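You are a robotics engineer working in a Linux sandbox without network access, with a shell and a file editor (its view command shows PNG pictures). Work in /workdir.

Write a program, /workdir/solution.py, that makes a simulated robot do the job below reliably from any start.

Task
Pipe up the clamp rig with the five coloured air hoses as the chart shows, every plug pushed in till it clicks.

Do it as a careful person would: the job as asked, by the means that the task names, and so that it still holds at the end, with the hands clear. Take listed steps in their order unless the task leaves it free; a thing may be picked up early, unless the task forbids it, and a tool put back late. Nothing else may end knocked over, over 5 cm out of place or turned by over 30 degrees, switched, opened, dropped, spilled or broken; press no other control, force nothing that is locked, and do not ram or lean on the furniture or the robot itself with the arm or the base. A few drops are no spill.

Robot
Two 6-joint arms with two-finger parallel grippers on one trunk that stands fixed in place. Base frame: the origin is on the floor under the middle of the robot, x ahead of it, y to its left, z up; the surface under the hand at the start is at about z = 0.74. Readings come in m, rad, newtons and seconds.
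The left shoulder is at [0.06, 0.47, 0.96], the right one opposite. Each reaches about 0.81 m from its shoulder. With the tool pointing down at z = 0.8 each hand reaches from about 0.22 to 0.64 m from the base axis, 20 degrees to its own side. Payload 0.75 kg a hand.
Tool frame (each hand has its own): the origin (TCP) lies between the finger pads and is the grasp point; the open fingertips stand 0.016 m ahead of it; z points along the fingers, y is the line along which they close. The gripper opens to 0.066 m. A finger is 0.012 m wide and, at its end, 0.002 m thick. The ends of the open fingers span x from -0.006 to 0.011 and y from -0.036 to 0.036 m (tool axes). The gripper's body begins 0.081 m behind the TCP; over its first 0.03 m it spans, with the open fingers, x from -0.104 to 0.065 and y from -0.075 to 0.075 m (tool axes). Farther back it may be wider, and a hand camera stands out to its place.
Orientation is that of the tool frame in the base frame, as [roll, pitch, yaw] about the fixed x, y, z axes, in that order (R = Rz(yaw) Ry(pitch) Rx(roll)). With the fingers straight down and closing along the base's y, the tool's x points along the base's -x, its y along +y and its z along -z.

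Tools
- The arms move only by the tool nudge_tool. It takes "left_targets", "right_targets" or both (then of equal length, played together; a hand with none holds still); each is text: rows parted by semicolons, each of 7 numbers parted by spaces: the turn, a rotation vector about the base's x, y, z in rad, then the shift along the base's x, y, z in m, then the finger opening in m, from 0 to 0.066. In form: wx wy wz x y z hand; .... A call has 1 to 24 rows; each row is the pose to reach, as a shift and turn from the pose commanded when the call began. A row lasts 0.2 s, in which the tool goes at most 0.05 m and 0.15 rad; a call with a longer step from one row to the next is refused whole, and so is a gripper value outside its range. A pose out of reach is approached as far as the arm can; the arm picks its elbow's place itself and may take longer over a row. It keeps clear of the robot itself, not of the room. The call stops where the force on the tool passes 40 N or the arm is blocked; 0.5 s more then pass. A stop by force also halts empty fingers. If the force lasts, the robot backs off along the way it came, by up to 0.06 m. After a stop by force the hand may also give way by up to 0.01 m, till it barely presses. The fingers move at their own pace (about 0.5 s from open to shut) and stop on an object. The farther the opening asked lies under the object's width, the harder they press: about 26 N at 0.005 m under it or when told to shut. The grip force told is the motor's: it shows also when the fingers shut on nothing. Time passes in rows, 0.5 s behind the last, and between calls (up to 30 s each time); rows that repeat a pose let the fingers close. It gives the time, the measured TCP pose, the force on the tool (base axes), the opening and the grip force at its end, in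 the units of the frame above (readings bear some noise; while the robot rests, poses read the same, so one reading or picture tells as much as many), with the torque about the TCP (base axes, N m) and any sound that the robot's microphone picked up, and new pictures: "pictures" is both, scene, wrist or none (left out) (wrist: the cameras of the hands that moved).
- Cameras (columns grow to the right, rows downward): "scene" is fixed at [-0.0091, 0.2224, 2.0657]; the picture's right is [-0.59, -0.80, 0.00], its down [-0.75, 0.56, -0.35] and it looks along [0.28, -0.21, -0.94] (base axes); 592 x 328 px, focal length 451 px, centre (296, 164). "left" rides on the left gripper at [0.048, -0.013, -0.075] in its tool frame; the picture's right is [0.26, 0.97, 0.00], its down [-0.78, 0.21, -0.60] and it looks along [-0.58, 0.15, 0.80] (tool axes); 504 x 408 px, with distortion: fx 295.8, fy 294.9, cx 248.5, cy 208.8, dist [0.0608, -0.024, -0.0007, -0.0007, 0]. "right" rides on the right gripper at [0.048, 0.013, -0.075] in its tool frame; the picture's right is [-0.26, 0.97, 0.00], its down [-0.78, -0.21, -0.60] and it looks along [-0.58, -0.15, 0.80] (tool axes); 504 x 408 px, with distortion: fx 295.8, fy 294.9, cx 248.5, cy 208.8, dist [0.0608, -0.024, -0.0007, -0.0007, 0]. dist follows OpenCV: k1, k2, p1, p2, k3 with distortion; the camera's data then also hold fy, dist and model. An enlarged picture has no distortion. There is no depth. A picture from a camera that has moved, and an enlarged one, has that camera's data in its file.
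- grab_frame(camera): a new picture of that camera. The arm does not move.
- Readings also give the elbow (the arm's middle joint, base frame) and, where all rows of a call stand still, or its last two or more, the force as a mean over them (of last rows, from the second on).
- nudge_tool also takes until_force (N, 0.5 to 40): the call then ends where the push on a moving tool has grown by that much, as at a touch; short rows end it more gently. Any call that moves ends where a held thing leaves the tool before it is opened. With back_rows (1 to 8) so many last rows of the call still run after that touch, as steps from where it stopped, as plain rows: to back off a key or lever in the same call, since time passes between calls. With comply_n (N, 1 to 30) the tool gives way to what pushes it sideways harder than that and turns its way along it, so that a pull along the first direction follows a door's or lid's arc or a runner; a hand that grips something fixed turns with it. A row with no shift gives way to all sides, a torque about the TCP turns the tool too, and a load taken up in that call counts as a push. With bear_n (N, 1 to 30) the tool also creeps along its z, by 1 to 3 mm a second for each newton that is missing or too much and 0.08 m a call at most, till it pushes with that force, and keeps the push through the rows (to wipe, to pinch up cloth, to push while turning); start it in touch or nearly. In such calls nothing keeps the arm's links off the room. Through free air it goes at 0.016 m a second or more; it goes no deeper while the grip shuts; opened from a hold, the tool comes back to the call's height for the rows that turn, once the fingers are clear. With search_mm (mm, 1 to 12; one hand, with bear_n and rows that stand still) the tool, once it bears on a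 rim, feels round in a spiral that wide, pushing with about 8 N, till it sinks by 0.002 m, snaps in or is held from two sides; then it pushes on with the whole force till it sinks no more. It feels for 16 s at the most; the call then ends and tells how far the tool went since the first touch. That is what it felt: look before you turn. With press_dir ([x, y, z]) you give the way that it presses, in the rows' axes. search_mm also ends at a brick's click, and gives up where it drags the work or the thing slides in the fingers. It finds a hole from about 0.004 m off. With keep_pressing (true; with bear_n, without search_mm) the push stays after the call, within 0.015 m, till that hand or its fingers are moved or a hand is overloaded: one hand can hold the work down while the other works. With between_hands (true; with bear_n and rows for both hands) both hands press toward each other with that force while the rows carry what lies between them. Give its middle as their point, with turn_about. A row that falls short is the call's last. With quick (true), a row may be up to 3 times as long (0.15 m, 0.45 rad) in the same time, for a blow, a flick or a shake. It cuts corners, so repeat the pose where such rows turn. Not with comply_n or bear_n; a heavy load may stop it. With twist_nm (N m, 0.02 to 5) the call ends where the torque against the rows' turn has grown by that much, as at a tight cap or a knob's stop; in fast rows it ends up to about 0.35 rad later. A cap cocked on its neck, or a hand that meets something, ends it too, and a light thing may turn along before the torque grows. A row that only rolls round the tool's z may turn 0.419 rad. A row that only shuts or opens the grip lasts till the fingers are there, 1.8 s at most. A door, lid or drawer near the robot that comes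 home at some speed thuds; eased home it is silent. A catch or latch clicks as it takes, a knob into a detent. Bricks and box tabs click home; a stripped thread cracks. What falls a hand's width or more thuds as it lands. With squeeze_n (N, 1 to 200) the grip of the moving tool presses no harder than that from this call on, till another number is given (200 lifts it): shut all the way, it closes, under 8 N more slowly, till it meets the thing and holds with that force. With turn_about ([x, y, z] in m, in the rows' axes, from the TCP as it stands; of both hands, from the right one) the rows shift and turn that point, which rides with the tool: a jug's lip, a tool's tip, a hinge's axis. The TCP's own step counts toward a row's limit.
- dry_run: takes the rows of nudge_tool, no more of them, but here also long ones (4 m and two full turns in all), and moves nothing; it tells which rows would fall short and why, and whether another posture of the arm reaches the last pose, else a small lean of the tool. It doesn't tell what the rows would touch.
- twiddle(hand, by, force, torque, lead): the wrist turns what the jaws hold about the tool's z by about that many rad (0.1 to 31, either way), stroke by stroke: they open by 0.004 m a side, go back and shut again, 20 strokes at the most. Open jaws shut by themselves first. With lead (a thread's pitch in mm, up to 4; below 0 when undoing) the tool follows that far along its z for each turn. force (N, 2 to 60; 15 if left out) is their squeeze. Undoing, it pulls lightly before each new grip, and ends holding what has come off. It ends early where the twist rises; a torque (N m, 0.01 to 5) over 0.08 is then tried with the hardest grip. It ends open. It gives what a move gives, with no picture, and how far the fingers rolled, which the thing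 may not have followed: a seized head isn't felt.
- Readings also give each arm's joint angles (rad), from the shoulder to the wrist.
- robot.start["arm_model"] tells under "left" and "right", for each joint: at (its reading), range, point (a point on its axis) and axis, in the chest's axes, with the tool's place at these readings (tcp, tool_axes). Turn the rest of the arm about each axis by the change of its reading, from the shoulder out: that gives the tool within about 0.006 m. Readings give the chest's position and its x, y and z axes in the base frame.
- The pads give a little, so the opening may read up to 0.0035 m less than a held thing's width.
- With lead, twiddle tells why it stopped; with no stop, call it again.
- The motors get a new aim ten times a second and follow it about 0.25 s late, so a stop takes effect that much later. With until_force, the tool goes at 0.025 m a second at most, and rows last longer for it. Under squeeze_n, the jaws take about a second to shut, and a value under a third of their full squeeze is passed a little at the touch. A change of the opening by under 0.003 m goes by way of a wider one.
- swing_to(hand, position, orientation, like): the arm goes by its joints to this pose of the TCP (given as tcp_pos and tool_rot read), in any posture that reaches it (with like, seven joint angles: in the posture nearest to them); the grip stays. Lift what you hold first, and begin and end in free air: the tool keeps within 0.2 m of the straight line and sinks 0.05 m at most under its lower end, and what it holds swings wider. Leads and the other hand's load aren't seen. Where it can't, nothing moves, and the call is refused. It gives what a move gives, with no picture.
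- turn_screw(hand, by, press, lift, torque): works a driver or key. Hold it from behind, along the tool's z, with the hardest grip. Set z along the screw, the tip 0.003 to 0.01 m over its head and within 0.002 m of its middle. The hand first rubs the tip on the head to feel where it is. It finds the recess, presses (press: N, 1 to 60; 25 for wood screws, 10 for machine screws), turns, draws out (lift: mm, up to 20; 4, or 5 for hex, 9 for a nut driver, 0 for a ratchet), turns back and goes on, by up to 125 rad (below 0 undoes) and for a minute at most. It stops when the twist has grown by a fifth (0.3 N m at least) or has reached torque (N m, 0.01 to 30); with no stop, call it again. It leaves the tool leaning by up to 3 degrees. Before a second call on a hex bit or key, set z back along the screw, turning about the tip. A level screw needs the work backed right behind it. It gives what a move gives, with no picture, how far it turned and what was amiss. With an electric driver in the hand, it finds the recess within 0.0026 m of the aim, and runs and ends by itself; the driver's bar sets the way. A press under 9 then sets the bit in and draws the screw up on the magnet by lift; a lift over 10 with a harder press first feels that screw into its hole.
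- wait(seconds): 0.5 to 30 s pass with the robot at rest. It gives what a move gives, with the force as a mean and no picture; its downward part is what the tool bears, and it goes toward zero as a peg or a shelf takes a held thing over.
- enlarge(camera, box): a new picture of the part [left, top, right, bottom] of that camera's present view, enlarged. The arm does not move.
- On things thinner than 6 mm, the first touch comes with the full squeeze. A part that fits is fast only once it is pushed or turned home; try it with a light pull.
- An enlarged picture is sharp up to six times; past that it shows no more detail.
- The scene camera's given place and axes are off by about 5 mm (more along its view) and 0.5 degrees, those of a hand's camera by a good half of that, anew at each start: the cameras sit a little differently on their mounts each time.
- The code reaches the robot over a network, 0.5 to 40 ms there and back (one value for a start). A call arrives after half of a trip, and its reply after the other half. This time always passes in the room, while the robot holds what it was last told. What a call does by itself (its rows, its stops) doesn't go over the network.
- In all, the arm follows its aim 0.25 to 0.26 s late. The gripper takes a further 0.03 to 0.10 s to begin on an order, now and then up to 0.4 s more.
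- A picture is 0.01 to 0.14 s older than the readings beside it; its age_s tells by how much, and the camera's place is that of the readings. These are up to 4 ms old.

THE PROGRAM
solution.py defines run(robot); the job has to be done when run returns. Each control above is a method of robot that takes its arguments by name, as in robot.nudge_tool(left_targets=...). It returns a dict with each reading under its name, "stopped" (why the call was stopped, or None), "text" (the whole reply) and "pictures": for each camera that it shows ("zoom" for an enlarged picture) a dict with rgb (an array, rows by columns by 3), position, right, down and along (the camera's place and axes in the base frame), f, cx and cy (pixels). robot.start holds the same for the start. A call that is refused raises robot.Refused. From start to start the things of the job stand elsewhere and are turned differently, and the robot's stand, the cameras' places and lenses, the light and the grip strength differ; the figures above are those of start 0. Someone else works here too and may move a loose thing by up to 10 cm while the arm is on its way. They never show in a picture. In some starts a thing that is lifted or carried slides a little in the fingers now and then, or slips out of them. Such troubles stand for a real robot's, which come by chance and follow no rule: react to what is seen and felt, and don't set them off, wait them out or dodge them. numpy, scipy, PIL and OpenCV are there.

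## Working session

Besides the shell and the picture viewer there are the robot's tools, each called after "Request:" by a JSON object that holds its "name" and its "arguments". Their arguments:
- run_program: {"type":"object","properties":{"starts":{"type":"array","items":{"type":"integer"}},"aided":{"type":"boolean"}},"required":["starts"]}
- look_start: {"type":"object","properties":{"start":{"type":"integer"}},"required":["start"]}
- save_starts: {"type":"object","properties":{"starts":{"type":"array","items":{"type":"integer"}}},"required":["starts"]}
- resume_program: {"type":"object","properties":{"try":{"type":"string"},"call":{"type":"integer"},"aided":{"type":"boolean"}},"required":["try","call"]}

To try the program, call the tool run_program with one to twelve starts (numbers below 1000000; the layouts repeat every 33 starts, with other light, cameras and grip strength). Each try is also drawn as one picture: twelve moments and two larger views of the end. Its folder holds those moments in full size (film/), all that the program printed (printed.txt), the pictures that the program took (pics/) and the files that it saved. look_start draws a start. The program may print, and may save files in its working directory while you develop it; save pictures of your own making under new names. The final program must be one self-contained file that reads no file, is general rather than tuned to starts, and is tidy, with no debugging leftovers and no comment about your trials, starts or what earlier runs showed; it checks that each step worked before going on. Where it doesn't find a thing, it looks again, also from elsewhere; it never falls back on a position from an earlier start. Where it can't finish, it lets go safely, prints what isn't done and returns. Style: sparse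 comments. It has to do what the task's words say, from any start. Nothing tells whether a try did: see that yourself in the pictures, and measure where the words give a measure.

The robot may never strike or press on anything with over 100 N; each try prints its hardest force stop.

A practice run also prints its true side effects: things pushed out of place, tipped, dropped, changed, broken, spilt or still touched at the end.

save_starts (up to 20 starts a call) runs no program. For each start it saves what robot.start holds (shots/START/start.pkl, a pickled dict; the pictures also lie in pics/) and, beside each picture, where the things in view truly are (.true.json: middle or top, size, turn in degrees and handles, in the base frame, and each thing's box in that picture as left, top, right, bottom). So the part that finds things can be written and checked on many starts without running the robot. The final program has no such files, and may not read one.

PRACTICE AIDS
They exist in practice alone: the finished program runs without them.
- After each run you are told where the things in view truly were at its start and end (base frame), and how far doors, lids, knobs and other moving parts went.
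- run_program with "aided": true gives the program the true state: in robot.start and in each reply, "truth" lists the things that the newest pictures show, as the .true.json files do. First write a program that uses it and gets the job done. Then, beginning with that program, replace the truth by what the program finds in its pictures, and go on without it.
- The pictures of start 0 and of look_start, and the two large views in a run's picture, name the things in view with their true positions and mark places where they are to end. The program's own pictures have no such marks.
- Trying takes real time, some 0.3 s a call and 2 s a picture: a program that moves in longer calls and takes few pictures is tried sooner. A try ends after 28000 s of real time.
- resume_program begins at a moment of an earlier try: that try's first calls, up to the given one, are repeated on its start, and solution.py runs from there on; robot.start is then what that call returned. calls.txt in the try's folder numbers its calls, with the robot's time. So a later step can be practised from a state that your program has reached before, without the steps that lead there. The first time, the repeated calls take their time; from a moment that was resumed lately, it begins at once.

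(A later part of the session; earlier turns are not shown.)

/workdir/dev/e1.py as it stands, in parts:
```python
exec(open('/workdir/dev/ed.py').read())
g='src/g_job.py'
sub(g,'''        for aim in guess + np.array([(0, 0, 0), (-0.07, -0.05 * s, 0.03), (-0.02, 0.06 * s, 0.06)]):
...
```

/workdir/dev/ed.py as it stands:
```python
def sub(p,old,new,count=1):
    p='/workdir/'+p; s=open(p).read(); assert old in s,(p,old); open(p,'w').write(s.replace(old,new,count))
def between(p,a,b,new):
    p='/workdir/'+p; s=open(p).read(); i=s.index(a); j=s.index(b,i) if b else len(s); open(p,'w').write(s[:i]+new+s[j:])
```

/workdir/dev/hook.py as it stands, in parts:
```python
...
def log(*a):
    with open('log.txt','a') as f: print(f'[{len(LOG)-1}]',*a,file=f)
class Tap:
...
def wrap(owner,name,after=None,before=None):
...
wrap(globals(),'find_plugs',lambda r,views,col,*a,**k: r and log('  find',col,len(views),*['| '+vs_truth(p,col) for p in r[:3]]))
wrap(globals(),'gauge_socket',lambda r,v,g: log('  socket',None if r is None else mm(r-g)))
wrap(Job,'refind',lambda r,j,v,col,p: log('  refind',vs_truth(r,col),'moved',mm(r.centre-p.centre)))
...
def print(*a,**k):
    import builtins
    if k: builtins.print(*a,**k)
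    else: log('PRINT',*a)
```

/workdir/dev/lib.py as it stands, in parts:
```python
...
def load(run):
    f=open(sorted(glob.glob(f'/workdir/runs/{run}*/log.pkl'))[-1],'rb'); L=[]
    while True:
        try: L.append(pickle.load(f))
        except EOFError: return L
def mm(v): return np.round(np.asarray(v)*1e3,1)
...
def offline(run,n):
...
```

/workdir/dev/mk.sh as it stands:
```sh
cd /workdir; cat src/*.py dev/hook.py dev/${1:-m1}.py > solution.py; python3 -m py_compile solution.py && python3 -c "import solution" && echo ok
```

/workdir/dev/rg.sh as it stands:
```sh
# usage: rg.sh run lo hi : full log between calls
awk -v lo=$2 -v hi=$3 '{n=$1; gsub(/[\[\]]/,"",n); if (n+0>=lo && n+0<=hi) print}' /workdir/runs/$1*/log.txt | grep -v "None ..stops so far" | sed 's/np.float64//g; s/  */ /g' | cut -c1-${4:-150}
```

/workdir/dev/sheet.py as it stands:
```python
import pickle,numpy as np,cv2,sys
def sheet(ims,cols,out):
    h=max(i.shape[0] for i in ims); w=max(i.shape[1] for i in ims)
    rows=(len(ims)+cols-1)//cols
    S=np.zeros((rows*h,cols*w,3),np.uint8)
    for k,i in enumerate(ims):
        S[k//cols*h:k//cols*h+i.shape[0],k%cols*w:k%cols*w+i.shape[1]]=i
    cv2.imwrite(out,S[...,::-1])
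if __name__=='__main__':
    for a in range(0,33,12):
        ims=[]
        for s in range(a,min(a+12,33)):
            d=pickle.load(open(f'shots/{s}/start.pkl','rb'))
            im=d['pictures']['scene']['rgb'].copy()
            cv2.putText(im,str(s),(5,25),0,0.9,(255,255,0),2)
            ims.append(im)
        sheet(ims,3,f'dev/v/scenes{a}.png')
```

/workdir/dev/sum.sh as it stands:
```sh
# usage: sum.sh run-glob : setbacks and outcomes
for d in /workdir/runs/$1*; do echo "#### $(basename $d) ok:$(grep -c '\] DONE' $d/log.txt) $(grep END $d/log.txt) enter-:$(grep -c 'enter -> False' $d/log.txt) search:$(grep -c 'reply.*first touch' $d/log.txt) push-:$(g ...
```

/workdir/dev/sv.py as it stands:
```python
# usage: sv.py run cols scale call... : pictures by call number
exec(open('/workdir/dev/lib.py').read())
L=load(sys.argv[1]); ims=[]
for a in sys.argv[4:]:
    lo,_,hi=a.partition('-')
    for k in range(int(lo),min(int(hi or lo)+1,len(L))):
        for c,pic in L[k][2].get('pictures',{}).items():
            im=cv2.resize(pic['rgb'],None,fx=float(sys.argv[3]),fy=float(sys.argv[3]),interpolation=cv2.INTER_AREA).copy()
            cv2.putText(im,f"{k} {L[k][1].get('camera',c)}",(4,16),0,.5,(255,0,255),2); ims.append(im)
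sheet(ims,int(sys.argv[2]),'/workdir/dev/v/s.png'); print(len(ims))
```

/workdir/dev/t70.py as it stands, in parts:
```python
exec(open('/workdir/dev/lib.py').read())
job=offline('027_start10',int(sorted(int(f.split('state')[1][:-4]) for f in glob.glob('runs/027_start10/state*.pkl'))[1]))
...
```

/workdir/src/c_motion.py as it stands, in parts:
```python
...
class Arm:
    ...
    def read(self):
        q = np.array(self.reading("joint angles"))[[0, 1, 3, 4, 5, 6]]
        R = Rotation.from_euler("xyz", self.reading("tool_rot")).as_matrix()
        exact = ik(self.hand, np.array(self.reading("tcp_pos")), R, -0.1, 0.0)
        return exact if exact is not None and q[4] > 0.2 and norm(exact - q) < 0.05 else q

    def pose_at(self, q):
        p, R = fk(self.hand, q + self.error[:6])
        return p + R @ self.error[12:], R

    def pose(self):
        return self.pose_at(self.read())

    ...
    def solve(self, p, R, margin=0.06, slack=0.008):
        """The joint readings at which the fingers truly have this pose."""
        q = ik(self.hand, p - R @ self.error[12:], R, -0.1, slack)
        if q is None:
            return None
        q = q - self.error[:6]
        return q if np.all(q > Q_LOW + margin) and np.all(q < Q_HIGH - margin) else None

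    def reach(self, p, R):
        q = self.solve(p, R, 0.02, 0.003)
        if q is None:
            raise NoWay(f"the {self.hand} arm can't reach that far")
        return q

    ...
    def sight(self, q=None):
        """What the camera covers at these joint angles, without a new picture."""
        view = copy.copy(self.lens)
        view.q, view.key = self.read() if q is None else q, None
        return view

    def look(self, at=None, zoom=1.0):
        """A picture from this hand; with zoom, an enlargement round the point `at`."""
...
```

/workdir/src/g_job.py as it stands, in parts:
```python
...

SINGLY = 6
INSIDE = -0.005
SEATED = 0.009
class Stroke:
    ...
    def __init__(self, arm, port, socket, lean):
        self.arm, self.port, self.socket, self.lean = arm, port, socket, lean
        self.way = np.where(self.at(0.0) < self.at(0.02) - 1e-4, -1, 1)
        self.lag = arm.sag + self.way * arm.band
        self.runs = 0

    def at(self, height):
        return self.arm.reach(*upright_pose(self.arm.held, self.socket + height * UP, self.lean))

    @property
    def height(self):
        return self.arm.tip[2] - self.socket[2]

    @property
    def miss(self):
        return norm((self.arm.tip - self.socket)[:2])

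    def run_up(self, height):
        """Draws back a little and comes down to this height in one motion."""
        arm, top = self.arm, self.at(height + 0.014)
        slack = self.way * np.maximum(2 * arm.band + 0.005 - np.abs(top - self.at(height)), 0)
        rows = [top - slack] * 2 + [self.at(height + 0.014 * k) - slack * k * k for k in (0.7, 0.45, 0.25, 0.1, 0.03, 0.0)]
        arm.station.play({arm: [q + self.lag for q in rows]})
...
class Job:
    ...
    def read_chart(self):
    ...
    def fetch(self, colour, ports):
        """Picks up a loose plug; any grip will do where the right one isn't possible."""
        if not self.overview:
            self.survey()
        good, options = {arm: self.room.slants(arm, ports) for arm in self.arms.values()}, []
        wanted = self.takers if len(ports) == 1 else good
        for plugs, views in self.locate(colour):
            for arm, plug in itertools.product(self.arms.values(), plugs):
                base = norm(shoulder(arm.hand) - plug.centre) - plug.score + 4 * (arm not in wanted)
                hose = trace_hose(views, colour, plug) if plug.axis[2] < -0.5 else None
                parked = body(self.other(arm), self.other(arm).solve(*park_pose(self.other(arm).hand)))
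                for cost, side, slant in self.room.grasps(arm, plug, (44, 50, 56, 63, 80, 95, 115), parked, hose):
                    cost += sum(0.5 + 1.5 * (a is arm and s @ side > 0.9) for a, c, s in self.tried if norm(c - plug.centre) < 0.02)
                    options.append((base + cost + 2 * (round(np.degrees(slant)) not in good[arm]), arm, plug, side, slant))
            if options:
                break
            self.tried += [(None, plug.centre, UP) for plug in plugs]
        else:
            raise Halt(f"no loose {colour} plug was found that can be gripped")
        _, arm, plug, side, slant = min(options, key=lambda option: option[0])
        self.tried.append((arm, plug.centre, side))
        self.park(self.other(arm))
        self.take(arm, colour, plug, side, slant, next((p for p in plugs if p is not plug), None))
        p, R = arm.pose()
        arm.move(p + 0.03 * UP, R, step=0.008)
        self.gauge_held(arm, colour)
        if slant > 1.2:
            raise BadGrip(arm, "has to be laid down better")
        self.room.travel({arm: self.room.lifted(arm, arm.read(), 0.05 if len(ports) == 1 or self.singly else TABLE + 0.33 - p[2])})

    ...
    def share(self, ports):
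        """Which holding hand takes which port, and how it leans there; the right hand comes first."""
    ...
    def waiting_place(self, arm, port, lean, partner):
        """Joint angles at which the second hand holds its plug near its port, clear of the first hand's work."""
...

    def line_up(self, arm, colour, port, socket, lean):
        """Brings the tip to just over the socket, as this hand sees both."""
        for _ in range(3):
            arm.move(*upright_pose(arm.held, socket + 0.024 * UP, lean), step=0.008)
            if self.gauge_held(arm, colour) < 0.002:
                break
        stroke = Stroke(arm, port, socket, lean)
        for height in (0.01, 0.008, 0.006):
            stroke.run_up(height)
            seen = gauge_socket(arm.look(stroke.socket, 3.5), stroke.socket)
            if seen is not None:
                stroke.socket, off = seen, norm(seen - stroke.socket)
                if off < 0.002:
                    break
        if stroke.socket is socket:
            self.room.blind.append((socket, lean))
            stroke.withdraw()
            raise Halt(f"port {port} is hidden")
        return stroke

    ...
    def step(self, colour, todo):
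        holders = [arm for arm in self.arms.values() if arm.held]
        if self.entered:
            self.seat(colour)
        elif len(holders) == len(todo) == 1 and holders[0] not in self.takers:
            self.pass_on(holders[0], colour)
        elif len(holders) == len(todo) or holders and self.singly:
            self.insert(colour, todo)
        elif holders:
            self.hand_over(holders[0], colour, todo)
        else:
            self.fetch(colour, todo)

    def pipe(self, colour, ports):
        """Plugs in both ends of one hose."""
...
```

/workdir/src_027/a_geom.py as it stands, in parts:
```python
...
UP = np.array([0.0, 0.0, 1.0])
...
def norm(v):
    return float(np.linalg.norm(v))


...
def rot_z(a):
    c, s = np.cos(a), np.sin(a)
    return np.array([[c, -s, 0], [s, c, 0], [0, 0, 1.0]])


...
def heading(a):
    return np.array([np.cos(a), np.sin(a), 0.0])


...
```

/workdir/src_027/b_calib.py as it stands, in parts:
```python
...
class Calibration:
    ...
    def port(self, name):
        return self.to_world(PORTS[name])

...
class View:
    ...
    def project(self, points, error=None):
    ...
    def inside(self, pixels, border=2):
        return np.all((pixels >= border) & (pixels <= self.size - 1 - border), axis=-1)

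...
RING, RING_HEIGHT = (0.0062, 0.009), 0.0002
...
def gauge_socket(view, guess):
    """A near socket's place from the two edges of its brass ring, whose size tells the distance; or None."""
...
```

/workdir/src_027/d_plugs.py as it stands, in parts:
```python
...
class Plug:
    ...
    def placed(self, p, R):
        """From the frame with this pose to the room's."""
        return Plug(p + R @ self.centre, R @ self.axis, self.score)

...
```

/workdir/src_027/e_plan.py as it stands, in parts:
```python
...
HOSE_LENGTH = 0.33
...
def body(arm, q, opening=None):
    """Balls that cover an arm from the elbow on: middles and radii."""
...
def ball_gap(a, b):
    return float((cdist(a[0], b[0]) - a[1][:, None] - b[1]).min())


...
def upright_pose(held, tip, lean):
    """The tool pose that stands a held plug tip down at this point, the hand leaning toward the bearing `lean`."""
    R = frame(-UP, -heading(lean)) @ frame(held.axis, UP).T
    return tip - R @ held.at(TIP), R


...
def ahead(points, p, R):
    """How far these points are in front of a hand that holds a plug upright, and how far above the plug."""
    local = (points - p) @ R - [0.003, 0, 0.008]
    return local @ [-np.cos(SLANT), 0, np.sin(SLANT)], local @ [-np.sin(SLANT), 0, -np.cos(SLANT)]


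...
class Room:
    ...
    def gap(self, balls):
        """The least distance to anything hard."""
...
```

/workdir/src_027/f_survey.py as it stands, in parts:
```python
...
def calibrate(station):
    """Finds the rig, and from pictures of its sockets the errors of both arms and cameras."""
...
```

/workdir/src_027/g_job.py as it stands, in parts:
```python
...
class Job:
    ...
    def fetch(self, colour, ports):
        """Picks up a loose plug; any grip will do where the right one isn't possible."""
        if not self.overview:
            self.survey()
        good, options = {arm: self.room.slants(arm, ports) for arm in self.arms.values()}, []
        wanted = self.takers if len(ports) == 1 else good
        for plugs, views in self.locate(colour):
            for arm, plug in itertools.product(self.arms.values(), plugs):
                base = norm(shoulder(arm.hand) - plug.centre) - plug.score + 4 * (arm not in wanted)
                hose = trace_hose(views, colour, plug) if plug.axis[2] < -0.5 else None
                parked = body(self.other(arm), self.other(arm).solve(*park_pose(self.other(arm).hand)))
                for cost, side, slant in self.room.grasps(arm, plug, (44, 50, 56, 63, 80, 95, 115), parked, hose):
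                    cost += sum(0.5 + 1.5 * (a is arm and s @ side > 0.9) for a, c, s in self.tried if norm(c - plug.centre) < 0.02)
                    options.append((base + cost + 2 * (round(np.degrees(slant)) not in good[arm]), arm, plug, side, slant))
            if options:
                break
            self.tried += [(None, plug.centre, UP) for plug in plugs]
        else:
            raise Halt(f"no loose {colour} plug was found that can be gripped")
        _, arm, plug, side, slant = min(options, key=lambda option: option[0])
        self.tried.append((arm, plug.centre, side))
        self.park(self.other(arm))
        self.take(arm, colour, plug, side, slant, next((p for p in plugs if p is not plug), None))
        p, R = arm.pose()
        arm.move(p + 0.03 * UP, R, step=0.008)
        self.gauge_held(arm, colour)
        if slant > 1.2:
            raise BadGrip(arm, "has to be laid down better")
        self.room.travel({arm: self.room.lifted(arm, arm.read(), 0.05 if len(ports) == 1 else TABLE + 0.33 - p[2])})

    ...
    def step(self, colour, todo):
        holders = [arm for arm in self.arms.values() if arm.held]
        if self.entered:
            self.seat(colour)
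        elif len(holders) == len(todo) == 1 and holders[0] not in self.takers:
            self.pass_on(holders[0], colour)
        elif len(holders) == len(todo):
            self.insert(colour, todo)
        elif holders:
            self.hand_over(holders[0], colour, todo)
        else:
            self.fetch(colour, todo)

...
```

```bash
cd /workdir; python3 dev/sv.py 028_start10 4 0.75 64-70 84-88 183-187 204-206
```

```text
12
```

View /workdir/dev/v/s.png

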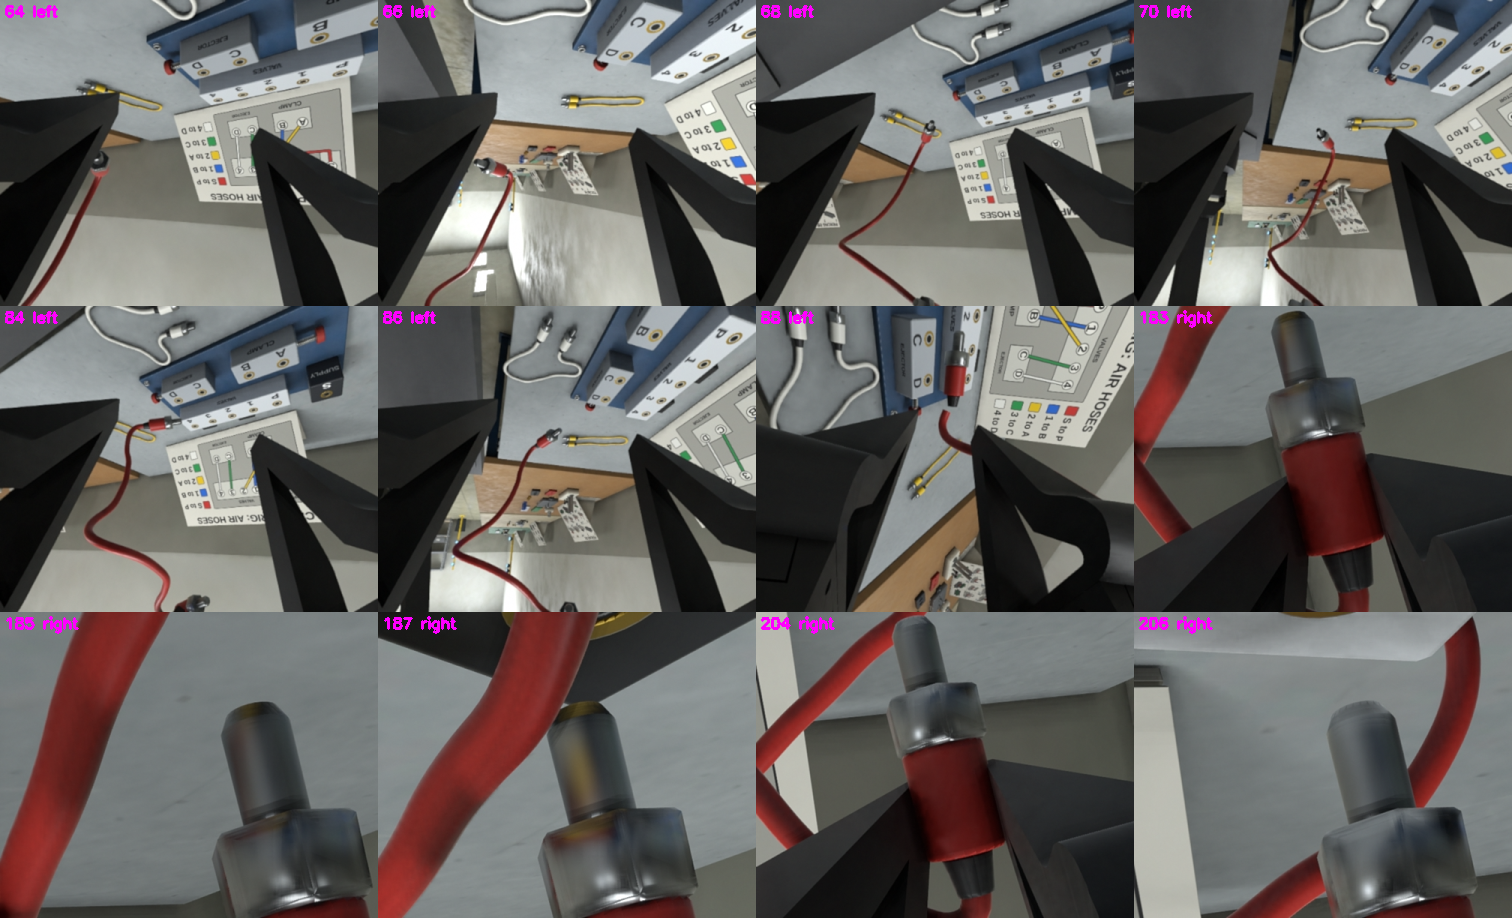

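```bash
cd /workdir; cat > dev/t71.py <<'EOF'
exec(open('/workdir/dev/lib.py').read())
job=offline('028_start10',173); job.room.hose='red'; job.ports=['S','P']
for h,a in job.arms.items():
    p,R=a.pose(); hp=a.held.placed(p,R); print(h,np.round(a.read(),2),mm(p),np.round(R[:,2],2),np.round(hp.axis,2))
plan=job.share(['S','P']); arm,port,lean=plan[0]
goals={arm: arm.reach(*upright_pose(arm.held, job.cal.port(port) + 0.05 * UP, lean))}
goals[plan[1][0]]=job.waiting_place(*plan[1],plan[0])
for a,q in goals.items(): print(a.hand,np.round(q,2))
arms=list(job.arms.values())
for k in np.linspace(0,1,11):
    qs={a:a.read()+(goals[a]-a.read())*k for a in arms}
    balls={a:body(a,qs[a]) for a in arms}; tied=[a.pose_at(qs[a]) for a in arms]
    print(round(k,1),mm([min(job.room.gap(b) for b in balls.values())-.015,ball_gap(*balls.values())-.03,HOSE_LENGTH-.04-norm(tied[0][0]-tied[1][0])]+[0.08+np.subtract(*ahead(far[0],*near)) for near,far in (tied,tied[::-1])]),mm(tied[0][0]),mm(tied[1][0]))
L=load('028_start10')
for k in (87,89,90): print(k,L[k][0],L[k][2].get('left_joint angles'))
EOF
python3 dev/t71.py
```

```text
left [ 1.61  0.95  1.04 -1.84  1.27 -2.84] [ 225.2 -162.1  986.5] [ 0.91 -0.4   0.11] [-0.02 -0.99 -0.15]
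right [ 0.76  0.14  1.12 -0.19  1.86 -1.8 ] [ 369.3 -220.5 1143.7] [ 0.14 -0.08 -0.99] [ 0.76 -0.51 -0.4 ]
right [ 0.92  0.75  1.33 -1.33  0.43  1.57]
left [ 0.58  0.46  1.98  2.49  0.58 -2.68]
0.0 [ 49.1 160.2  68.9 307.2 231.2] [ 225.2 -162.1  986.5] [ 369.3 -220.5 1143.7]
0.1 [ 10.1 158.9  26.1 169.5 270.5] [ 286.9 -105.6  905.9] [ 405.7 -206.9 1118.6]
0.2 [ -5.7 163.  -37.2  -8.6 267.8] [304.6 -45.6 836.2] [ 439.8 -192.6 1095.4]
0.3 [ -19.4  149.8  -91.  -175.9  213.8] [289.4   0.2 788.7] [ 470.6 -176.4 1073.5]
0.4 [  -3.9  135.8 -120.2 -283.3  123.4] [261.   21.6 768.8] [ 497.3 -157.2 1052.5]
0.5 [   1.5  111.6 -117.7 -299.9   25.2] [241.4  19.3 775.1] [ 518.8 -134.4 1031.1]
0.6 [  25.6   84.6  -81.6 -225.5  -51.1] [247.1   4.2 800.7] [ 534.2 -107.9 1008.3]
0.7 [ 34.2  53.9 -15.3 -91.2 -84.7] [284.7  -6.8 835.5] [542.4 -78.3 982.8]
0.8 [ 41.6   4.2  72.5  53.3 -68.5] [348.5   2.9 868.6] [542.5 -47.  953.5]
0.9 [ 52.9  -3.9 161.5 160.3  -9.1] [423.3  43.3 891.3] [533.9 -15.6 919.7]
1.0 [ 50.7  24.9 183.7 203.   77.3] [489.7 114.9 898.8] [516.2  13.5 881.2]
87 nudge_tool [1.555, 0.897, 0.0, 0.646, -0.86, 1.55, -0.213]
89 nudge_tool [1.555, 0.901, 0.0, 0.641, -0.862, 1.553, -0.213]
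90 nudge_tool [1.555, 0.901, 0.0, 0.641, -0.859, 1.553, -0.213]
```

```bash
cd /workdir; cat > dev/e2.py <<'EOF'
exec(open('/workdir/dev/ed.py').read())
g='src/g_job.py'
sub(g,'''        self.arm, self.port, self.socket, self.lean = arm, port, socket, lean
''','''        self.arm, self.port, self.socket, self.lean = arm, port, socket, lean
        self.shift = np.zeros(3)
''')
sub(g,"self.socket + height * UP, self.lean))","self.socket + self.shift + height * UP, self.lean))")
sub(g,'''        for height in (0.01, 0.008, 0.006):
            stroke.run_up(height)
            seen = gauge_socket(arm.look(stroke.socket, 3.5), stroke.socket)
            if seen is not None:
                stroke.socket, off = seen, norm(seen - stroke.socket)
                if off < 0.002:
                    break
''','''        shifts = self.viewpoints(arm, socket, lean)
        for height in (0.01, 0.008, 0.006):
            stroke.shift = shifts[0]
            stroke.run_up(height)
            seen = gauge_socket(arm.look(stroke.socket, 3.5), stroke.socket)
            if seen is not None:
                stroke.socket, off = seen, norm(seen - stroke.socket)
                if off < 0.002:
                    break
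            elif height < 0.01:
                shifts = shifts[1:] or shifts
        stroke.shift = np.zeros(3)
''')
sub(g,'''    def line_up(self, arm''','''    def viewpoints(self, arm, socket, lean):
        """Level shifts of the tip, the smallest first, at which the socket is within the hand's picture."""
        shifts = []
        for back, aside in ((0, 0), (6, 0), (8, 9), (8, -9), (14, 14), (14, -14), (24, 16), (24, -16), (34, 16), (34, -16)):
            shift = rot_z(lean) @ [back, aside, 0] / 1000
            q = arm.solve(*upright_pose(arm.held, socket + shift + 0.008 * UP, lean))
            if q is not None and self.room.gap(body(arm, q)) > 0.003:
                view = arm.sight(q)
                if view.inside(view.project(socket + 0.004 * heading(lean))):
                    shifts.append(shift)
        return shifts or [np.zeros(3)]

    def line_up(self, arm''')
EOF
python3 dev/e2.py; cat >> dev/hook.py <<'EOF'
wrap(Job,'viewpoints',lambda r,j,a,s,l: log('  viewpoints',len(r),mm(r[0]@rot_z(l))))
EOF
cat > dev/t72.py <<'EOF'
# row of the socket in the full picture against gauge success
exec(open('/workdir/dev/lib.py').read())
import re
for d in sorted(glob.glob('/workdir/runs/027_*')):
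    name=os.path.basename(d); L=load(name); out=[]
    for l in open(d+'/log.txt'):
        m=re.match(r'\[(\d+)\]\s+socket (.*)',l)
        if m:
            k=int(m[1]); b=L[k][1]['box']; out.append((b[1],m[2]=='None'))
    print(name,len(out),'top0',sum(b==0 for b,_ in out),'fail',[b for b,f in out if f])
EOF
python3 dev/t72.py
```

```text
027_start10 22 top0 19 fail [0, 0, 0, 0]
027_start14 16 top0 6 fail []
027_start16 11 top0 9 fail []
027_start18 20 top0 17 fail []
027_start19 17 top0 11 fail [0]
027_start21 28 top0 27 fail [0, 0, 0, 0, 0, 0, 0, 0, 0]
027_start23 17 top0 16 fail [0]
027_start26 16 top0 13 fail [0]
027_start29 12 top0 10 fail []
027_start6 10 top0 6 fail []
```

```bash
cd /workdir; cat > dev/m4.py <<'EOF'
lu=Job.line_up; seen=set()
def line_up(j,arm,colour,port,socket,lean):
    s=lu(j,arm,colour,port,socket,lean)
    if port not in seen:
        seen.add(port)
        for back,aside in ((0,0),(6,0),(8,9),(8,-9),(14,14),(14,-14),(24,16),(24,-16),(34,16),(34,-16),(0,0)):
            s.shift=rot_z(lean)@[back,aside,0]/1000
            s.run_up(0.008)
            g=gauge0(arm.look(s.socket,3.5),s.socket)
            log('  VP',arm.hand,port,back,aside,arm.sight().project(s.socket).round(),None if g is None else mm((g-s.socket)@rot_z(lean)))
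    return s
Job.line_up=line_up
def run(robot):
    tap=Tap(robot)
    try:
        job=Job(tap); calibrate(job.station); chart=job.read_chart()
        for c in ('red','green'):
            job.pipe(c,chart[c]); log('DONE' if all(p in job.room.seated for p in chart[c]) else 'FAILED',c)
    except Exception: log(traceback.format_exc())
    tap.grab_frame(camera='scene'); log('END',NOW['t'])
EOF
sed -i "s/^wrap(globals(),'gauge_socket'/gauge0=gauge_socket\nwrap(globals(),'gauge_socket'/" dev/hook.py; sh dev/mk.sh m4
```

```text
ok
```

Request:
{"name": "run_program", "arguments": {"starts": [21,24], "aided": true}}

```text
start 21: the program ran to its end; ended at 475 s after 326 calls; force stops 0; side effects: none; picture: runs/029_start21/film.png
truly, at the start (base frame, m): red air hose middle [0.467, -0.245, 0.744]; red hose plug middle [0.381, -0.256, 0.747], turned -154.0 degrees; red hose plug middle [0.363, -0.218, 0.747], turned -143.0 degrees; blue air hose middle [0.502, 0.332, 0.744]; blue hose plug middle [0.401, 0.284, 0.747], turned -166.0 degrees; blue hose plug middle [0.39, 0.324, 0.747], turned -165.0 degrees; yellow air hose middle [0.45, -0.403, 0.744]; yellow hose plug middle [0.338, -0.414, 0.747], turned 175.0 degrees; yellow hose plug middle [0.342, -0.372, 0.747], turned 176.0 degrees; green air hose middle [0.517, 0.168, 0.744]; green hose plug middle [0.405, 0.186, 0.747], turned 155.0 degrees; green hose plug middle [0.423, 0.224, 0.747], turned 155.0 degrees; white air hose middle [0.328, -0.013, 0.744]; white hose plug middle [0.326, 0.099, 0.747], turned 79.0 degrees; white hose plug middle [0.367, 0.092, 0.747], turned 81.0 degrees
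truly, at the end (base frame, m): red air hose middle [0.613, 0.063, 0.882]; blue air hose middle [0.502, 0.332, 0.744]; blue hose plug middle [0.401, 0.284, 0.747], turned -166.0 degrees; blue hose plug middle [0.39, 0.324, 0.747], turned -165.0 degrees; yellow air hose middle [0.45, -0.403, 0.744]; yellow hose plug middle [0.338, -0.414, 0.747], turned 175.0 degrees; yellow hose plug middle [0.342, -0.372, 0.747], turned 176.0 degrees; green air hose middle [0.517, -0.108, 0.907]; green hose plug middle [0.568, -0.133, 0.801], turned 85.0 degrees; green hose plug middle [0.46, -0.108, 0.8], turned -19.0 degrees; white air hose middle [0.328, -0.013, 0.744]; white hose plug middle [0.367, 0.092, 0.747], turned 81.0 degrees

start 24: the program ran to its end; ended at 442 s after 293 calls; force stops 0; side effects: none; picture: runs/029_start24/film.png
truly, at the start (base frame, m): red air hose middle [0.345, -0.28, 0.744]; red hose plug middle [0.24, -0.318, 0.747], turned -171.0 degrees; red hose plug middle [0.233, -0.276, 0.747], turned -170.0 degrees; blue air hose middle [0.412, 0.393, 0.744]; blue hose plug middle [0.317, 0.333, 0.747], turned -160.0 degrees; blue hose plug middle [0.302, 0.373, 0.747], turned -158.0 degrees; yellow air hose middle [0.344, -0.484, 0.744]; yellow hose plug middle [0.235, -0.458, 0.747], turned 156.0 degrees; yellow hose plug middle [0.252, -0.42, 0.747], turned 156.0 degrees; green air hose middle [0.464, 0.201, 0.744]; green hose plug middle [0.361, 0.2, 0.747], turned 163.0 degrees; green hose plug middle [0.373, 0.241, 0.747], turned 158.0 degrees; white air hose middle [0.276, -0.01, 0.744]; white hose plug middle [0.233, 0.088, 0.747], turned 112.0 degrees; white hose plug middle [0.272, 0.104, 0.747], turned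 112.0 degrees; hose chart middle [0.651, 0.057, 0.873], turned -78.0 degrees
truly, at the end (base frame, m): red air hose middle [0.474, 0.047, 0.914]; red hose plug middle [0.468, 0.011, 0.8], turned 26.0 degrees; red hose plug middle [0.468, 0.096, 0.81], turned -99.0 degrees; blue air hose middle [0.412, 0.393, 0.744]; blue hose plug middle [0.317, 0.333, 0.747], turned -160.0 degrees; blue hose plug middle [0.302, 0.373, 0.747], turned -158.0 degrees; yellow air hose middle [0.344, -0.484, 0.744]; yellow hose plug middle [0.235, -0.458, 0.747], turned 156.0 degrees; yellow hose plug middle [0.252, -0.42, 0.747], turned 156.0 degrees; green air hose middle [0.426, -0.101, 0.896]; green hose plug middle [0.468, -0.133, 0.8], turned 120.0 degrees; green hose plug middle [0.36, -0.108, 0.8], turned -53.0 degrees; white air hose middle [0.276, -0.01, 0.744]; white hose plug middle [0.233, 0.088, 0.747], turned 112.0 degrees; white hose plug middle [0.272, 0.104, 0.747], turned 112.0 degrees
```

```bash
cd /workdir; sh dev/sum.sh 029; for s in 21 24; do grep -h "VP\|viewpoints\|enter ->" runs/029_start$s/log.txt | sed 's/^\[[0-9]*\] *//; s/  */ /g' | awk '/VP/{ $1=""; if($2!=h||$3!=p){h=$2;p=$3; printf "\n%s %s:",h,p}; $2="";$3=""; printf "%s;",$0; next}{printf "\n%s",substr($0,1,50)}' | sed 's/  */ /g'; done
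```

```text
#### 029_start21 ok:2 [326] END 474.5 enter-:1 search:0 push-:0
#### 029_start24 ok:2 [293] END 442.2 enter-:0 search:0 push-:0

viewpoints 10 [0. 0. 0.]
right P: 0 0 [221. 28.] [ 0. 0.1 -0.1]; 6 0 [226. 44.] [ 0.2 0. -0.1]; 8 9 [253. 33.] [ 0.3 0.3 -0.4]; 8 -9 [207. 68.] [ 0.7 -0.1 -0. ]; 14 14 [271. 31.] [0.1 0.1 0.1]; 14 -14 [194. 68.] [ 0.3 -0.1 -0.1]; 24 16 [277. 44.] [ 0.3 0.2 -0.4]; 24 -16 [199. 76.] [ 0.5 -0. -0. ]; 34 16 [280. 50.] [ 0.3 0.1 -0.3]; 34 -16 [205. 85.] [ 0. -0. -0.2]; 0 0 [220. 25.] [-0. -0. -0.1];
enter -> False P [ 1.2 -0.8 -1.4] [0.0, 0.7, 11.8]
viewpoints 10 [0. 0. 0.]
enter -> True P [-1. -1.3 -6. ] [-8.0, -3.7, 7.3] 
viewpoints 10 [0. 0. 0.]
left S: 0 0 [277. 57.] [0.1 0.1 0.2]; 6 0 [267. 83.] [0.5 0.2 0.2]; 8 9 [294. 82.] [0.5 0.3 0.1]; 8 -9 [241. 65.] [-0.1 -0.1 0. ]; 14 14 [307. 77.] [ 0.5 0.5 -0. ]; 14 -14 [227. 79.] [ 0.2 -0.1 0.2]; 24 16 [301. 91.] [-0.3 0.1 -0.6]; 24 -16 [220. 79.] [ 0.5 -0.2 0.3]; 34 16 [293. 107.] [-0.3 -0. -0.3]; 34 -16 [217. 98.] [ 0.5 -0.2 0.2]; 0 0 [285. 47.] [-0.1 0.1 0.1];
enter -> True S [-0.2 -0.2 -5.6] [4.9, -3.0, 6.4] 
viewpoints 10 [0. 0. 0.]
right 3: 0 0 [223. 43.] [ 0.1 -0. -0.2]; 6 0 [230. 57.] [-0. 0.1 -0.1]; 8 9 [257. 46.] [-0.2 0.2 -0. ]; 8 -9 [206. 70.] [ 0.2 -0.2 0.1]; 14 14 [273. 47.] [-0.1 0.2 -0.1]; 14 -14 [195. 76.] [-0. -0. 0.]; 24 16 [280. 56.] [-0. -0. -0.2]; 24 -16 [201. 95.] [-0.1 0. -0. ]; 34 16 [284. 72.] [ 0.2 0.4 -0.3]; 34 -16 [207. 100.] [ 0.2 0. -0.4]; 0 0 [222. 36.] [-0.4 0.1 0.1];
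enter -> True 3 [-1.1 -0.7 -5.6] [-0.5, -1.7, 6.3]
viewpoints 10 [0. 0. 0.]
left C: 0 0 [282. 45.] [ 0.1 -0.2 0.2]; 6 0 [279. 50.] [ 0. -0.2 0.1]; 8 9 [304. 55.] [ 0.2 0.2 -0.1]; 8 -9 [253. 32.] [-0. 0.1 0. ]; 14 14 [311. 71.] [ 0.1 0.3 -0.2]; 14 -14 [230. 57.] [ 0. -0.2 0. ]; 24 16 [308. 78.] [ 0.1 -0. -0.2]; 24 -16 [224. 64.] [-0.1 -0.2 -0.3]; 34 16 [298. 86.] [ 0.4 0.4 -0.2]; 34 -16 [224. 69.] [ 0.1 -0. -0.4]; 0 0 [285. 30.] [0.3 0.1 0.2];
enter -> True C [ 0.6 -0.7 -5.5] [0.9, -0.1, 6.9] 
viewpoints 10 [0. 0. 0.]
right P: 0 0 [218. 61.] [ 0. 0.4 -0.3]; 6 0 [223. 78.] [-0.2 -0.1 -0. ]; 8 9 [250. 64.] [-0.1 0. -0.1]; 8 -9 [200. 73.] [ 0. 0. -0.]; 14 14 [268. 80.] [-0. 0.2 -0.2]; 14 -14 [192. 82.] [-0.1 0. 0.1]; 24 16 [270. 85.] [-0.1 0.2 -0.3]; 24 -16 [196. 94.] [-0.1 0.1 -0.3]; 34 16 [273. 98.] [ 0.2 0.1 -0.5]; 34 -16 [202. 101.] [-0. -0.1 -0.2]; 0 0 [221. 56.] [-0. 0.2 0. ];
enter -> True P [-0.9 -0.4 -5.1] [0.1, -1.4, 7.8] 
viewpoints 10 [0. 0. 0.]
left S: 0 0 [270. 56.] [0.5 0.1 0.7]; 6 0 [265. 70.] [0.9 0.1 0.7]; 8 9 [290. 73.] [-0.6 0. -0.3]; 8 -9 [240. 54.] [0.7 0.1 0.6]; 14 14 [295. 91.] [-0.4 -0.1 -0. ]; 14 -14 [229. 60.] [ 1. -0.2 0.8]; 24 16 [294. 94.] [-0.4 -0.2 -0. ]; 24 -16 [220. 74.] [ 1.2 -0.6 0.8]; 34 16 [284. 110.] [3.5 1. 1.9]; 34 -16 [218. 83.] [ 1.4 -0.5 0.9]; 0 0 [273. 50.] [0.6 0.4 0.8];
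enter -> True S [-0.2 -0.2 -5.9] [5.0, -5.4, 7.1] 
viewpoints 10 [0. 0. 0.]
right 3: 0 0 [217. 58.] [-0.2 0.1 -0. ]; 6 0 [220. 73.] [ 0.1 -0.1 0. ]; 8 9 [246. 55.] [ 0.3 -0.1 -0.5]; 8 -9 [198. 77.] [-0.3 -0.4 -0.1]; 14 14 [260. 68.] [-0. -0.2 -0.4]; 14 -14 [192. 90.] [-0.2 -0.4 -0.2]; 24 16 [273. 76.] [-0. 0. -0.5]; 24 -16 [198. 96.] [-0.2 -0.3 -0.2]; 34 16 [271. 85.] [ 0. -0.2 -0.2]; 34 -16 [203. 113.] [ 0.1 -0.7 -0.2]; 0 0 [218. 54.] [-0.2 -0.4 0.2];
enter -> True 3 [-0.5 -1.2 -6.7] [2.1, 1.9, 7.7] 1
viewpoints 10 [0. 0. 0.]
left C: 0 0 [274. 42.] [-0.1 -0.1 -0.1]; 6 0 [273. 47.] [-0. -0.2 -0.2]; 8 9 [293. 58.] [ 0.1 -0. -0.1]; 8 -9 [243. 43.] [-0.2 -0. -0. ]; 14 14 [305. 61.] [0.1 0. 0. ]; 14 -14 [233. 49.] [-0.3 -0.4 -0.2]; 24 16 [302. 70.] [ 0.3 0.1 -0.3]; 24 -16 [221. 56.] [-0.3 -0.4 -0. ]; 34 16 [297. 75.] [ 0.1 -0.1 -0.1]; 34 -16 [225. 64.] [-0.5 -0.4 0. ]; 0 0 [276. 34.] [ 0.1 0.1 -0. ];
enter -> True C [ 0.2 -0.8 -5.5] [0.6, 0.8, 8.1] 8
```

```bash
cd /workdir; python3 - <<'EOF'
exec(open('/workdir/dev/ed.py').read())
g='src/g_job.py'
sub(g,", (24, -16), (34, 16), (34, -16)):",", (24, -16)):")
sub(g,"view.project(socket + 0.004 * heading(lean))):","view.project(socket + RING[1] * heading(lean)), 6):")
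EOF
(echo "SINGLY=0"; cat dev/m3.py) > dev/m5.py; sh dev/mk.sh m5
```

```text
ok
```

Request:
{"name": "run_program", "arguments": {"starts": [10,29,26,43], "aided": true}}

```text
start 10: the program ran to its end; ended at 1148 s after 517 calls; force stops 0; side effects: none; picture: runs/030_start10/film.png
truly, at the start (base frame, m): red air hose middle [0.354, -0.262, 0.745]; red hose plug middle [0.323, -0.231, 0.748], turned 33.0 degrees; red hose plug middle [0.301, -0.198, 0.748], turned -143.0 degrees; blue air hose middle [0.404, 0.253, 0.751]; blue hose plug middle [0.331, 0.335, 0.748], turned -58.0 degrees; blue hose plug middle [0.347, 0.347, 0.747], turned 134.0 degrees; yellow air hose middle [0.534, -0.408, 0.744]; yellow hose plug middle [0.433, -0.458, 0.747], turned -165.0 degrees; yellow hose plug middle [0.422, -0.417, 0.747], turned -164.0 degrees; green air hose middle [0.376, 0.249, 0.746]; green hose plug middle [0.301, 0.168, 0.748], turned 131.0 degrees; green hose plug middle [0.283, 0.189, 0.748], turned 145.0 degrees; white air hose middle [0.281, -0.169, 0.744]; white hose plug middle [0.269, -0.085, 0.747], turned 79.0 degrees; white hose plug middle [0.31, -0.094, 0.747], turned 83.0 degrees
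truly, at the end (base frame, m): red air hose middle [0.542, 0.052, 0.801]; red hose plug middle [0.519, 0.095, 0.811], turned 37.0 degrees; red hose plug middle [0.472, 0.021, 0.762], turned 30.0 degrees; blue air hose middle [0.404, 0.253, 0.751]; blue hose plug middle [0.347, 0.347, 0.747], turned 134.0 degrees; yellow air hose middle [0.534, -0.408, 0.744]; yellow hose plug middle [0.433, -0.458, 0.747], turned -165.0 degrees; yellow hose plug middle [0.422, -0.417, 0.747], turned -164.0 degrees; white air hose middle [0.281, -0.169, 0.744]; white hose plug middle [0.269, -0.085, 0.747], turned 79.0 degrees; white hose plug middle [0.31, -0.094, 0.747], turned 85.0 degrees

start 29: the program ran to its end; ended at 1089 s after 507 calls; force stops 0; side effects: none; picture: runs/030_start29/film.png
truly, at the start (base frame, m): red air hose middle [0.497, -0.197, 0.746]; red hose plug middle [0.39, -0.18, 0.748], turned -178.0 degrees; red hose plug middle [0.399, -0.152, 0.75], turned -46.0 degrees; blue air hose middle [0.502, 0.494, 0.744]; blue hose plug middle [0.405, 0.439, 0.747], turned -162.0 degrees; blue hose plug middle [0.392, 0.478, 0.747], turned -160.0 degrees; yellow air hose middle [0.407, -0.307, 0.744]; yellow hose plug middle [0.309, -0.365, 0.747], turned -157.0 degrees; yellow hose plug middle [0.3, -0.333, 0.747], turned -152.0 degrees; green air hose middle [0.375, 0.245, 0.744]; green hose plug middle [0.274, 0.197, 0.748], turned 168.0 degrees; green hose plug middle [0.285, 0.238, 0.747], turned 163.0 degrees; white air hose middle [0.249, -0.002, 0.744]; white hose plug middle [0.271, 0.108, 0.747], turned 66.0 degrees; white hose plug middle [0.31, 0.092, 0.747], turned 68.0 degrees
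truly, at the end (base frame, m): red air hose middle [0.556, 0.073, 0.885]; red hose plug middle [0.518, 0.111, 0.8], turned -144.0 degrees; red hose plug middle [0.566, 0.076, 0.76], turned -143.0 degrees; blue air hose middle [0.502, 0.494, 0.744]; blue hose plug middle [0.405, 0.439, 0.747], turned -162.0 degrees; blue hose plug middle [0.392, 0.478, 0.747], turned -160.0 degrees; yellow air hose middle [0.407, -0.307, 0.744]; yellow hose plug middle [0.309, -0.365, 0.747], turned -157.0 degrees; yellow hose plug middle [0.3, -0.333, 0.747], turned -152.0 degrees; green air hose middle [0.375, 0.245, 0.744]; green hose plug middle [0.274, 0.197, 0.748], turned 168.0 degrees; green hose plug middle [0.285, 0.238, 0.747], turned 163.0 degrees; white air hose middle [0.249, -0.002, 0.744]; white hose plug middle [0.271, 0.108, 0.747], turned 66.0 degrees

start 26: the program ran to its end; ended at 1104 s after 509 calls; force stops 0; side effects: none; picture: runs/030_start26/film.png
truly, at the start (base frame, m): red air hose middle [0.392, -0.213, 0.752]; red hose plug middle [0.293, -0.24, 0.748], turned 174.0 degrees; red hose plug middle [0.279, -0.201, 0.747], turned -157.0 degrees; blue air hose middle [0.522, 0.282, 0.744]; blue hose plug middle [0.411, 0.265, 0.747], turned 177.0 degrees; blue hose plug middle [0.413, 0.307, 0.747], turned 179.0 degrees; yellow air hose middle [0.42, -0.453, 0.744]; yellow hose plug middle [0.309, -0.442, 0.747], turned 164.0 degrees; yellow hose plug middle [0.32, -0.402, 0.747], turned 165.0 degrees; green air hose middle [0.365, 0.146, 0.744]; green hose plug middle [0.272, 0.095, 0.748], turned 160.0 degrees; green hose plug middle [0.287, 0.134, 0.747], turned 154.0 degrees; white air hose middle [0.285, -0.162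, 0.749]; white hose plug middle [0.267, -0.053, 0.747], turned 81.0 degrees; white hose plug middle [0.309, -0.054, 0.748], turned 86.0 degrees
truly, at the end (base frame, m): red air hose middle [0.601, -0.005, 0.854]; red hose plug middle [0.571, -0.054, 0.756], turned 85.0 degrees; red hose plug middle [0.518, 0.011, 0.8], turned 78.0 degrees; yellow air hose middle [0.42, -0.452, 0.744]; yellow hose plug middle [0.308, -0.442, 0.747], turned 165.0 degrees; yellow hose plug middle [0.32, -0.402, 0.747], turned 132.0 degrees; green air hose middle [0.365, 0.146, 0.744]; green hose plug middle [0.272, 0.095, 0.748], turned 160.0 degrees; green hose plug middle [0.287, 0.134, 0.747], turned 154.0 degrees; white air hose middle [0.449, -0.242, 0.751]; white hose plug middle [0.342, -0.264, 0.748], turned 92.0 degrees; white hose plug middle [0.339, -0.23, 0.75], turned 36.0 degrees

start 43: the program ran to its end; ended at 1065 s after 484 calls; force stops 0; side effects: none; picture: runs/030_start43/film.png
truly, at the start (base frame, m): red air hose middle [0.354, -0.262, 0.745]; red hose plug middle [0.323, -0.231, 0.748], turned 33.0 degrees; red hose plug middle [0.301, -0.198, 0.748], turned -143.0 degrees; blue air hose middle [0.404, 0.253, 0.751]; blue hose plug middle [0.331, 0.335, 0.748], turned -58.0 degrees; blue hose plug middle [0.347, 0.347, 0.747], turned 134.0 degrees; yellow air hose middle [0.534, -0.408, 0.744]; yellow hose plug middle [0.433, -0.458, 0.747], turned -165.0 degrees; yellow hose plug middle [0.422, -0.417, 0.747], turned -164.0 degrees; green air hose middle [0.376, 0.249, 0.746]; green hose plug middle [0.301, 0.168, 0.748], turned 131.0 degrees; green hose plug middle [0.283, 0.189, 0.748], turned 145.0 degrees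; white air hose middle [0.281, -0.169, 0.744]; white hose plug middle [0.269, -0.085, 0.747], turned 79.0 degrees; white hose plug middle [0.31, -0.094, 0.747], turned 83.0 degrees; hose chart middle [0.751, -0.164, 0.873], turned -87.0 degrees
truly, at the end (base frame, m): red air hose middle [0.549, 0.05, 0.807]; red hose plug middle [0.518, 0.095, 0.81], turned 35.0 degrees; red hose plug middle [0.577, 0.077, 0.748], turned 21.0 degrees; blue air hose middle [0.404, 0.253, 0.751]; blue hose plug middle [0.331, 0.335, 0.748], turned -58.0 degrees; blue hose plug middle [0.347, 0.347, 0.747], turned 134.0 degrees; yellow air hose middle [0.534, -0.408, 0.744]; yellow hose plug middle [0.433, -0.458, 0.747], turned -165.0 degrees; yellow hose plug middle [0.422, -0.417, 0.747], turned -164.0 degrees; green air hose middle [0.376, 0.249, 0.746]; green hose plug middle [0.301, 0.168, 0.748], turned 131.0 degrees; green hose plug middle [0.283, 0.189, 0.748], turned 145.0 degrees; white air hose middle [0.281, -0.169, 0.744]; white hose plug middle [0.269, -0.085, 0.747], turned 79.0 degrees; white hose plug middle [0.31, -0.094, 0.747], turned 95.0 degrees
```

```bash
cd /workdir; python3 - <<'EOF'
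exec(open('/workdir/dev/ed.py').read())
g='src/g_job.py'
sub(g,"0.05 if len(ports) == 1 or self.singly else","0.05 if len(ports) == 1 else")
sub(g,"        elif len(holders) == len(todo) or holders and self.singly:\n","        elif len(holders) == len(todo):\n")
sub(g,'''    @property
    def singly(self):
        """Whether to give up holding both ends of the hose at once."""
        return self.setbacks >= SINGLY

''','')
sub(g,"SINGLY = 6\n","")
EOF
sh dev/rg.sh 028_start29 44 112 150 | grep "held\|take\|PRINT\|==\|find red 2" | cut -c1-135; python3 dev/sv.py 028_start29 4 0.75 59-74 78-82
```

```text
[48] find red 2 | [ 389.8 -180.9 747.1] tilt 84 az 177 s=0.62 err [-0.2 -0.9 -0.9] ttilt 90 | [ 399.1 -153.5 749.6] tilt 89 az 148 s=0.
[48] take right side [ 0.05 -0.03 1. ] 50.0
[58] held right tip [28.5 0.9 32.9] slant 50.9 y 1.0 s=0.76 w=13.4 | [ 394.6 -153.5 774.2] tilt 98 az 148 s=0.76 err [ 0.6 -1.5 0.2] tt
[59] == ('hand_over', ['red', ['S', 'P']]) t 112.9 cpu 24
[62] held right tip [29. 0.9 32.4] slant 52.6 y 0.8 s=0.76 w=13.4 | [ 229. -149.5 1125.3] tilt 61 az 179 s=0.76 err [-0. -1.5 0.3] ttil
[70] find red 2 | [ 405.8 -118.2 774.2] tilt 60 az -45 s=0.28 err [ 169.8 57.8 -350.8] ttilt 56 | [ 389.8 -112.4 786.4] tilt 54 az -33 
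[70] find red 2 | [ 404.5 -116.5 786.6] tilt 160 az -12 s=0.24 err [ 168.5 59.5 -338.4] ttilt 56
[74] find red 2 | [ 403.9 -116. 776.7] tilt 61 az -41 s=0.22 err [ 167.9 60. -349.3] ttilt 56 | [ 393.2 -111.4 784.7] tilt 66 az -36 s=
[74] find red 2 | [ 389.9 -122.7 778. ] tilt 103 az -157 s=0.19 err [ 153.9 53.3 -348. ] ttilt 56 | [471.7 -69.5 984.1] tilt 88 az -55 
[74] PRINT red hose: the hanging red plug wasn't found
[74] == ('recover', "the hanging red plug wasn't found") t 151.1 cpu 41
[75] == ('hand_over', ['red', ['S', 'P']]) t 160.3 cpu 41
[78] held right tip [29. 0.4 32.2] slant 53.0 y 0.1 s=0.77 w=13.3 | [ 297.1 -51.9 1123.9] tilt 62 az 109 s=0.77 err [ 0.1 -1.9 0.9] tti
[82] find red 2 | [ 394.1 -114.7 781.9] tilt 65 az -34 s=0.18 err [ 118.1 -47.7 -336.1] ttilt 53
[86] find red 2 | [ 404.1 -120.6 773.6] tilt 56 az -75 s=0.29 err [ 128.1 -53.6 -343.4] ttilt 53 | [ 396.3 -107.4 787. ] tilt 57 az -74
[86] find red 2 | [351. -88.7 826. ] tilt 72 az -39 s=0.18 err [ 75. -21.7 -291. ] ttilt 53
[90] find red 2 | [ 393.6 -112. 784.7] tilt 66 az -36 s=0.20 err [ 117.6 -45. -331.3] ttilt 53 | [387.6 -95. 797.3] tilt 57 az -73 s=0.
[90] find red 2 | [ 390.9 -123.2 777.5] tilt 100 az -155 s=0.20 err [ 114.9 -56.2 -338.5] ttilt 53 | [477.1 -71.2 983.5] tilt 88 az -54
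[90] PRINT red hose: the hanging red plug wasn't found
[90] == ('recover', "the hanging red plug wasn't found") t 199.6 cpu 58
[91] == ('hand_over', ['red', ['S', 'P']]) t 209.5 cpu 59
[94] held right tip [27.4 0.4 33.5] slant 48.4 y 0.1 s=0.79 w=13.3 | [ 293.4 -246.3 1122.1] tilt 58 az -110 s=0.79 err [-0.6 -1.3 1.1] 
[98] find red 2 | [379.8 -88. 803.3] tilt 60 az -67 s=0.15 err [ 56.8 160. -317.7] ttilt 56
[98] find red 2 | [ 354.7 -102.3 803.1] tilt 68 az -31 s=0.15 err [ 31.7 145.7 -317.9] ttilt 56
[102] find red 2 | [ 391.6 -113.9 786.3] tilt 44 az -40 s=0.17 err [ 68.6 135.1 -335.7] ttilt 56
[102] find red 2 | [ 375.7 -111.7 797.9] tilt 56 az -31 s=0.18 err [ 52.7 137.3 -324.1] ttilt 56 | [ 391.6 -113.9 786.3] tilt 44 az -40
[106] find red 2 | [ 406.5 -117.9 774.9] tilt 62 az -42 s=0.23 err [ 84.5 131.1 -348.1] ttilt 56 | [ 393.8 -112.2 784.4] tilt 65 az -36
[106] find red 2 | [ 389.4 -122.7 778.6] tilt 101 az -158 s=0.19 err [ 67.4 126.3 -344.4] ttilt 56
[106] PRINT red hose: the hanging red plug wasn't found
[106] == ('recover', "the hanging red plug wasn't found") t 251.1 cpu 77
[112] == ('fetch', ['red', ['S', 'P']]) t 272.8 cpu 78
10
```

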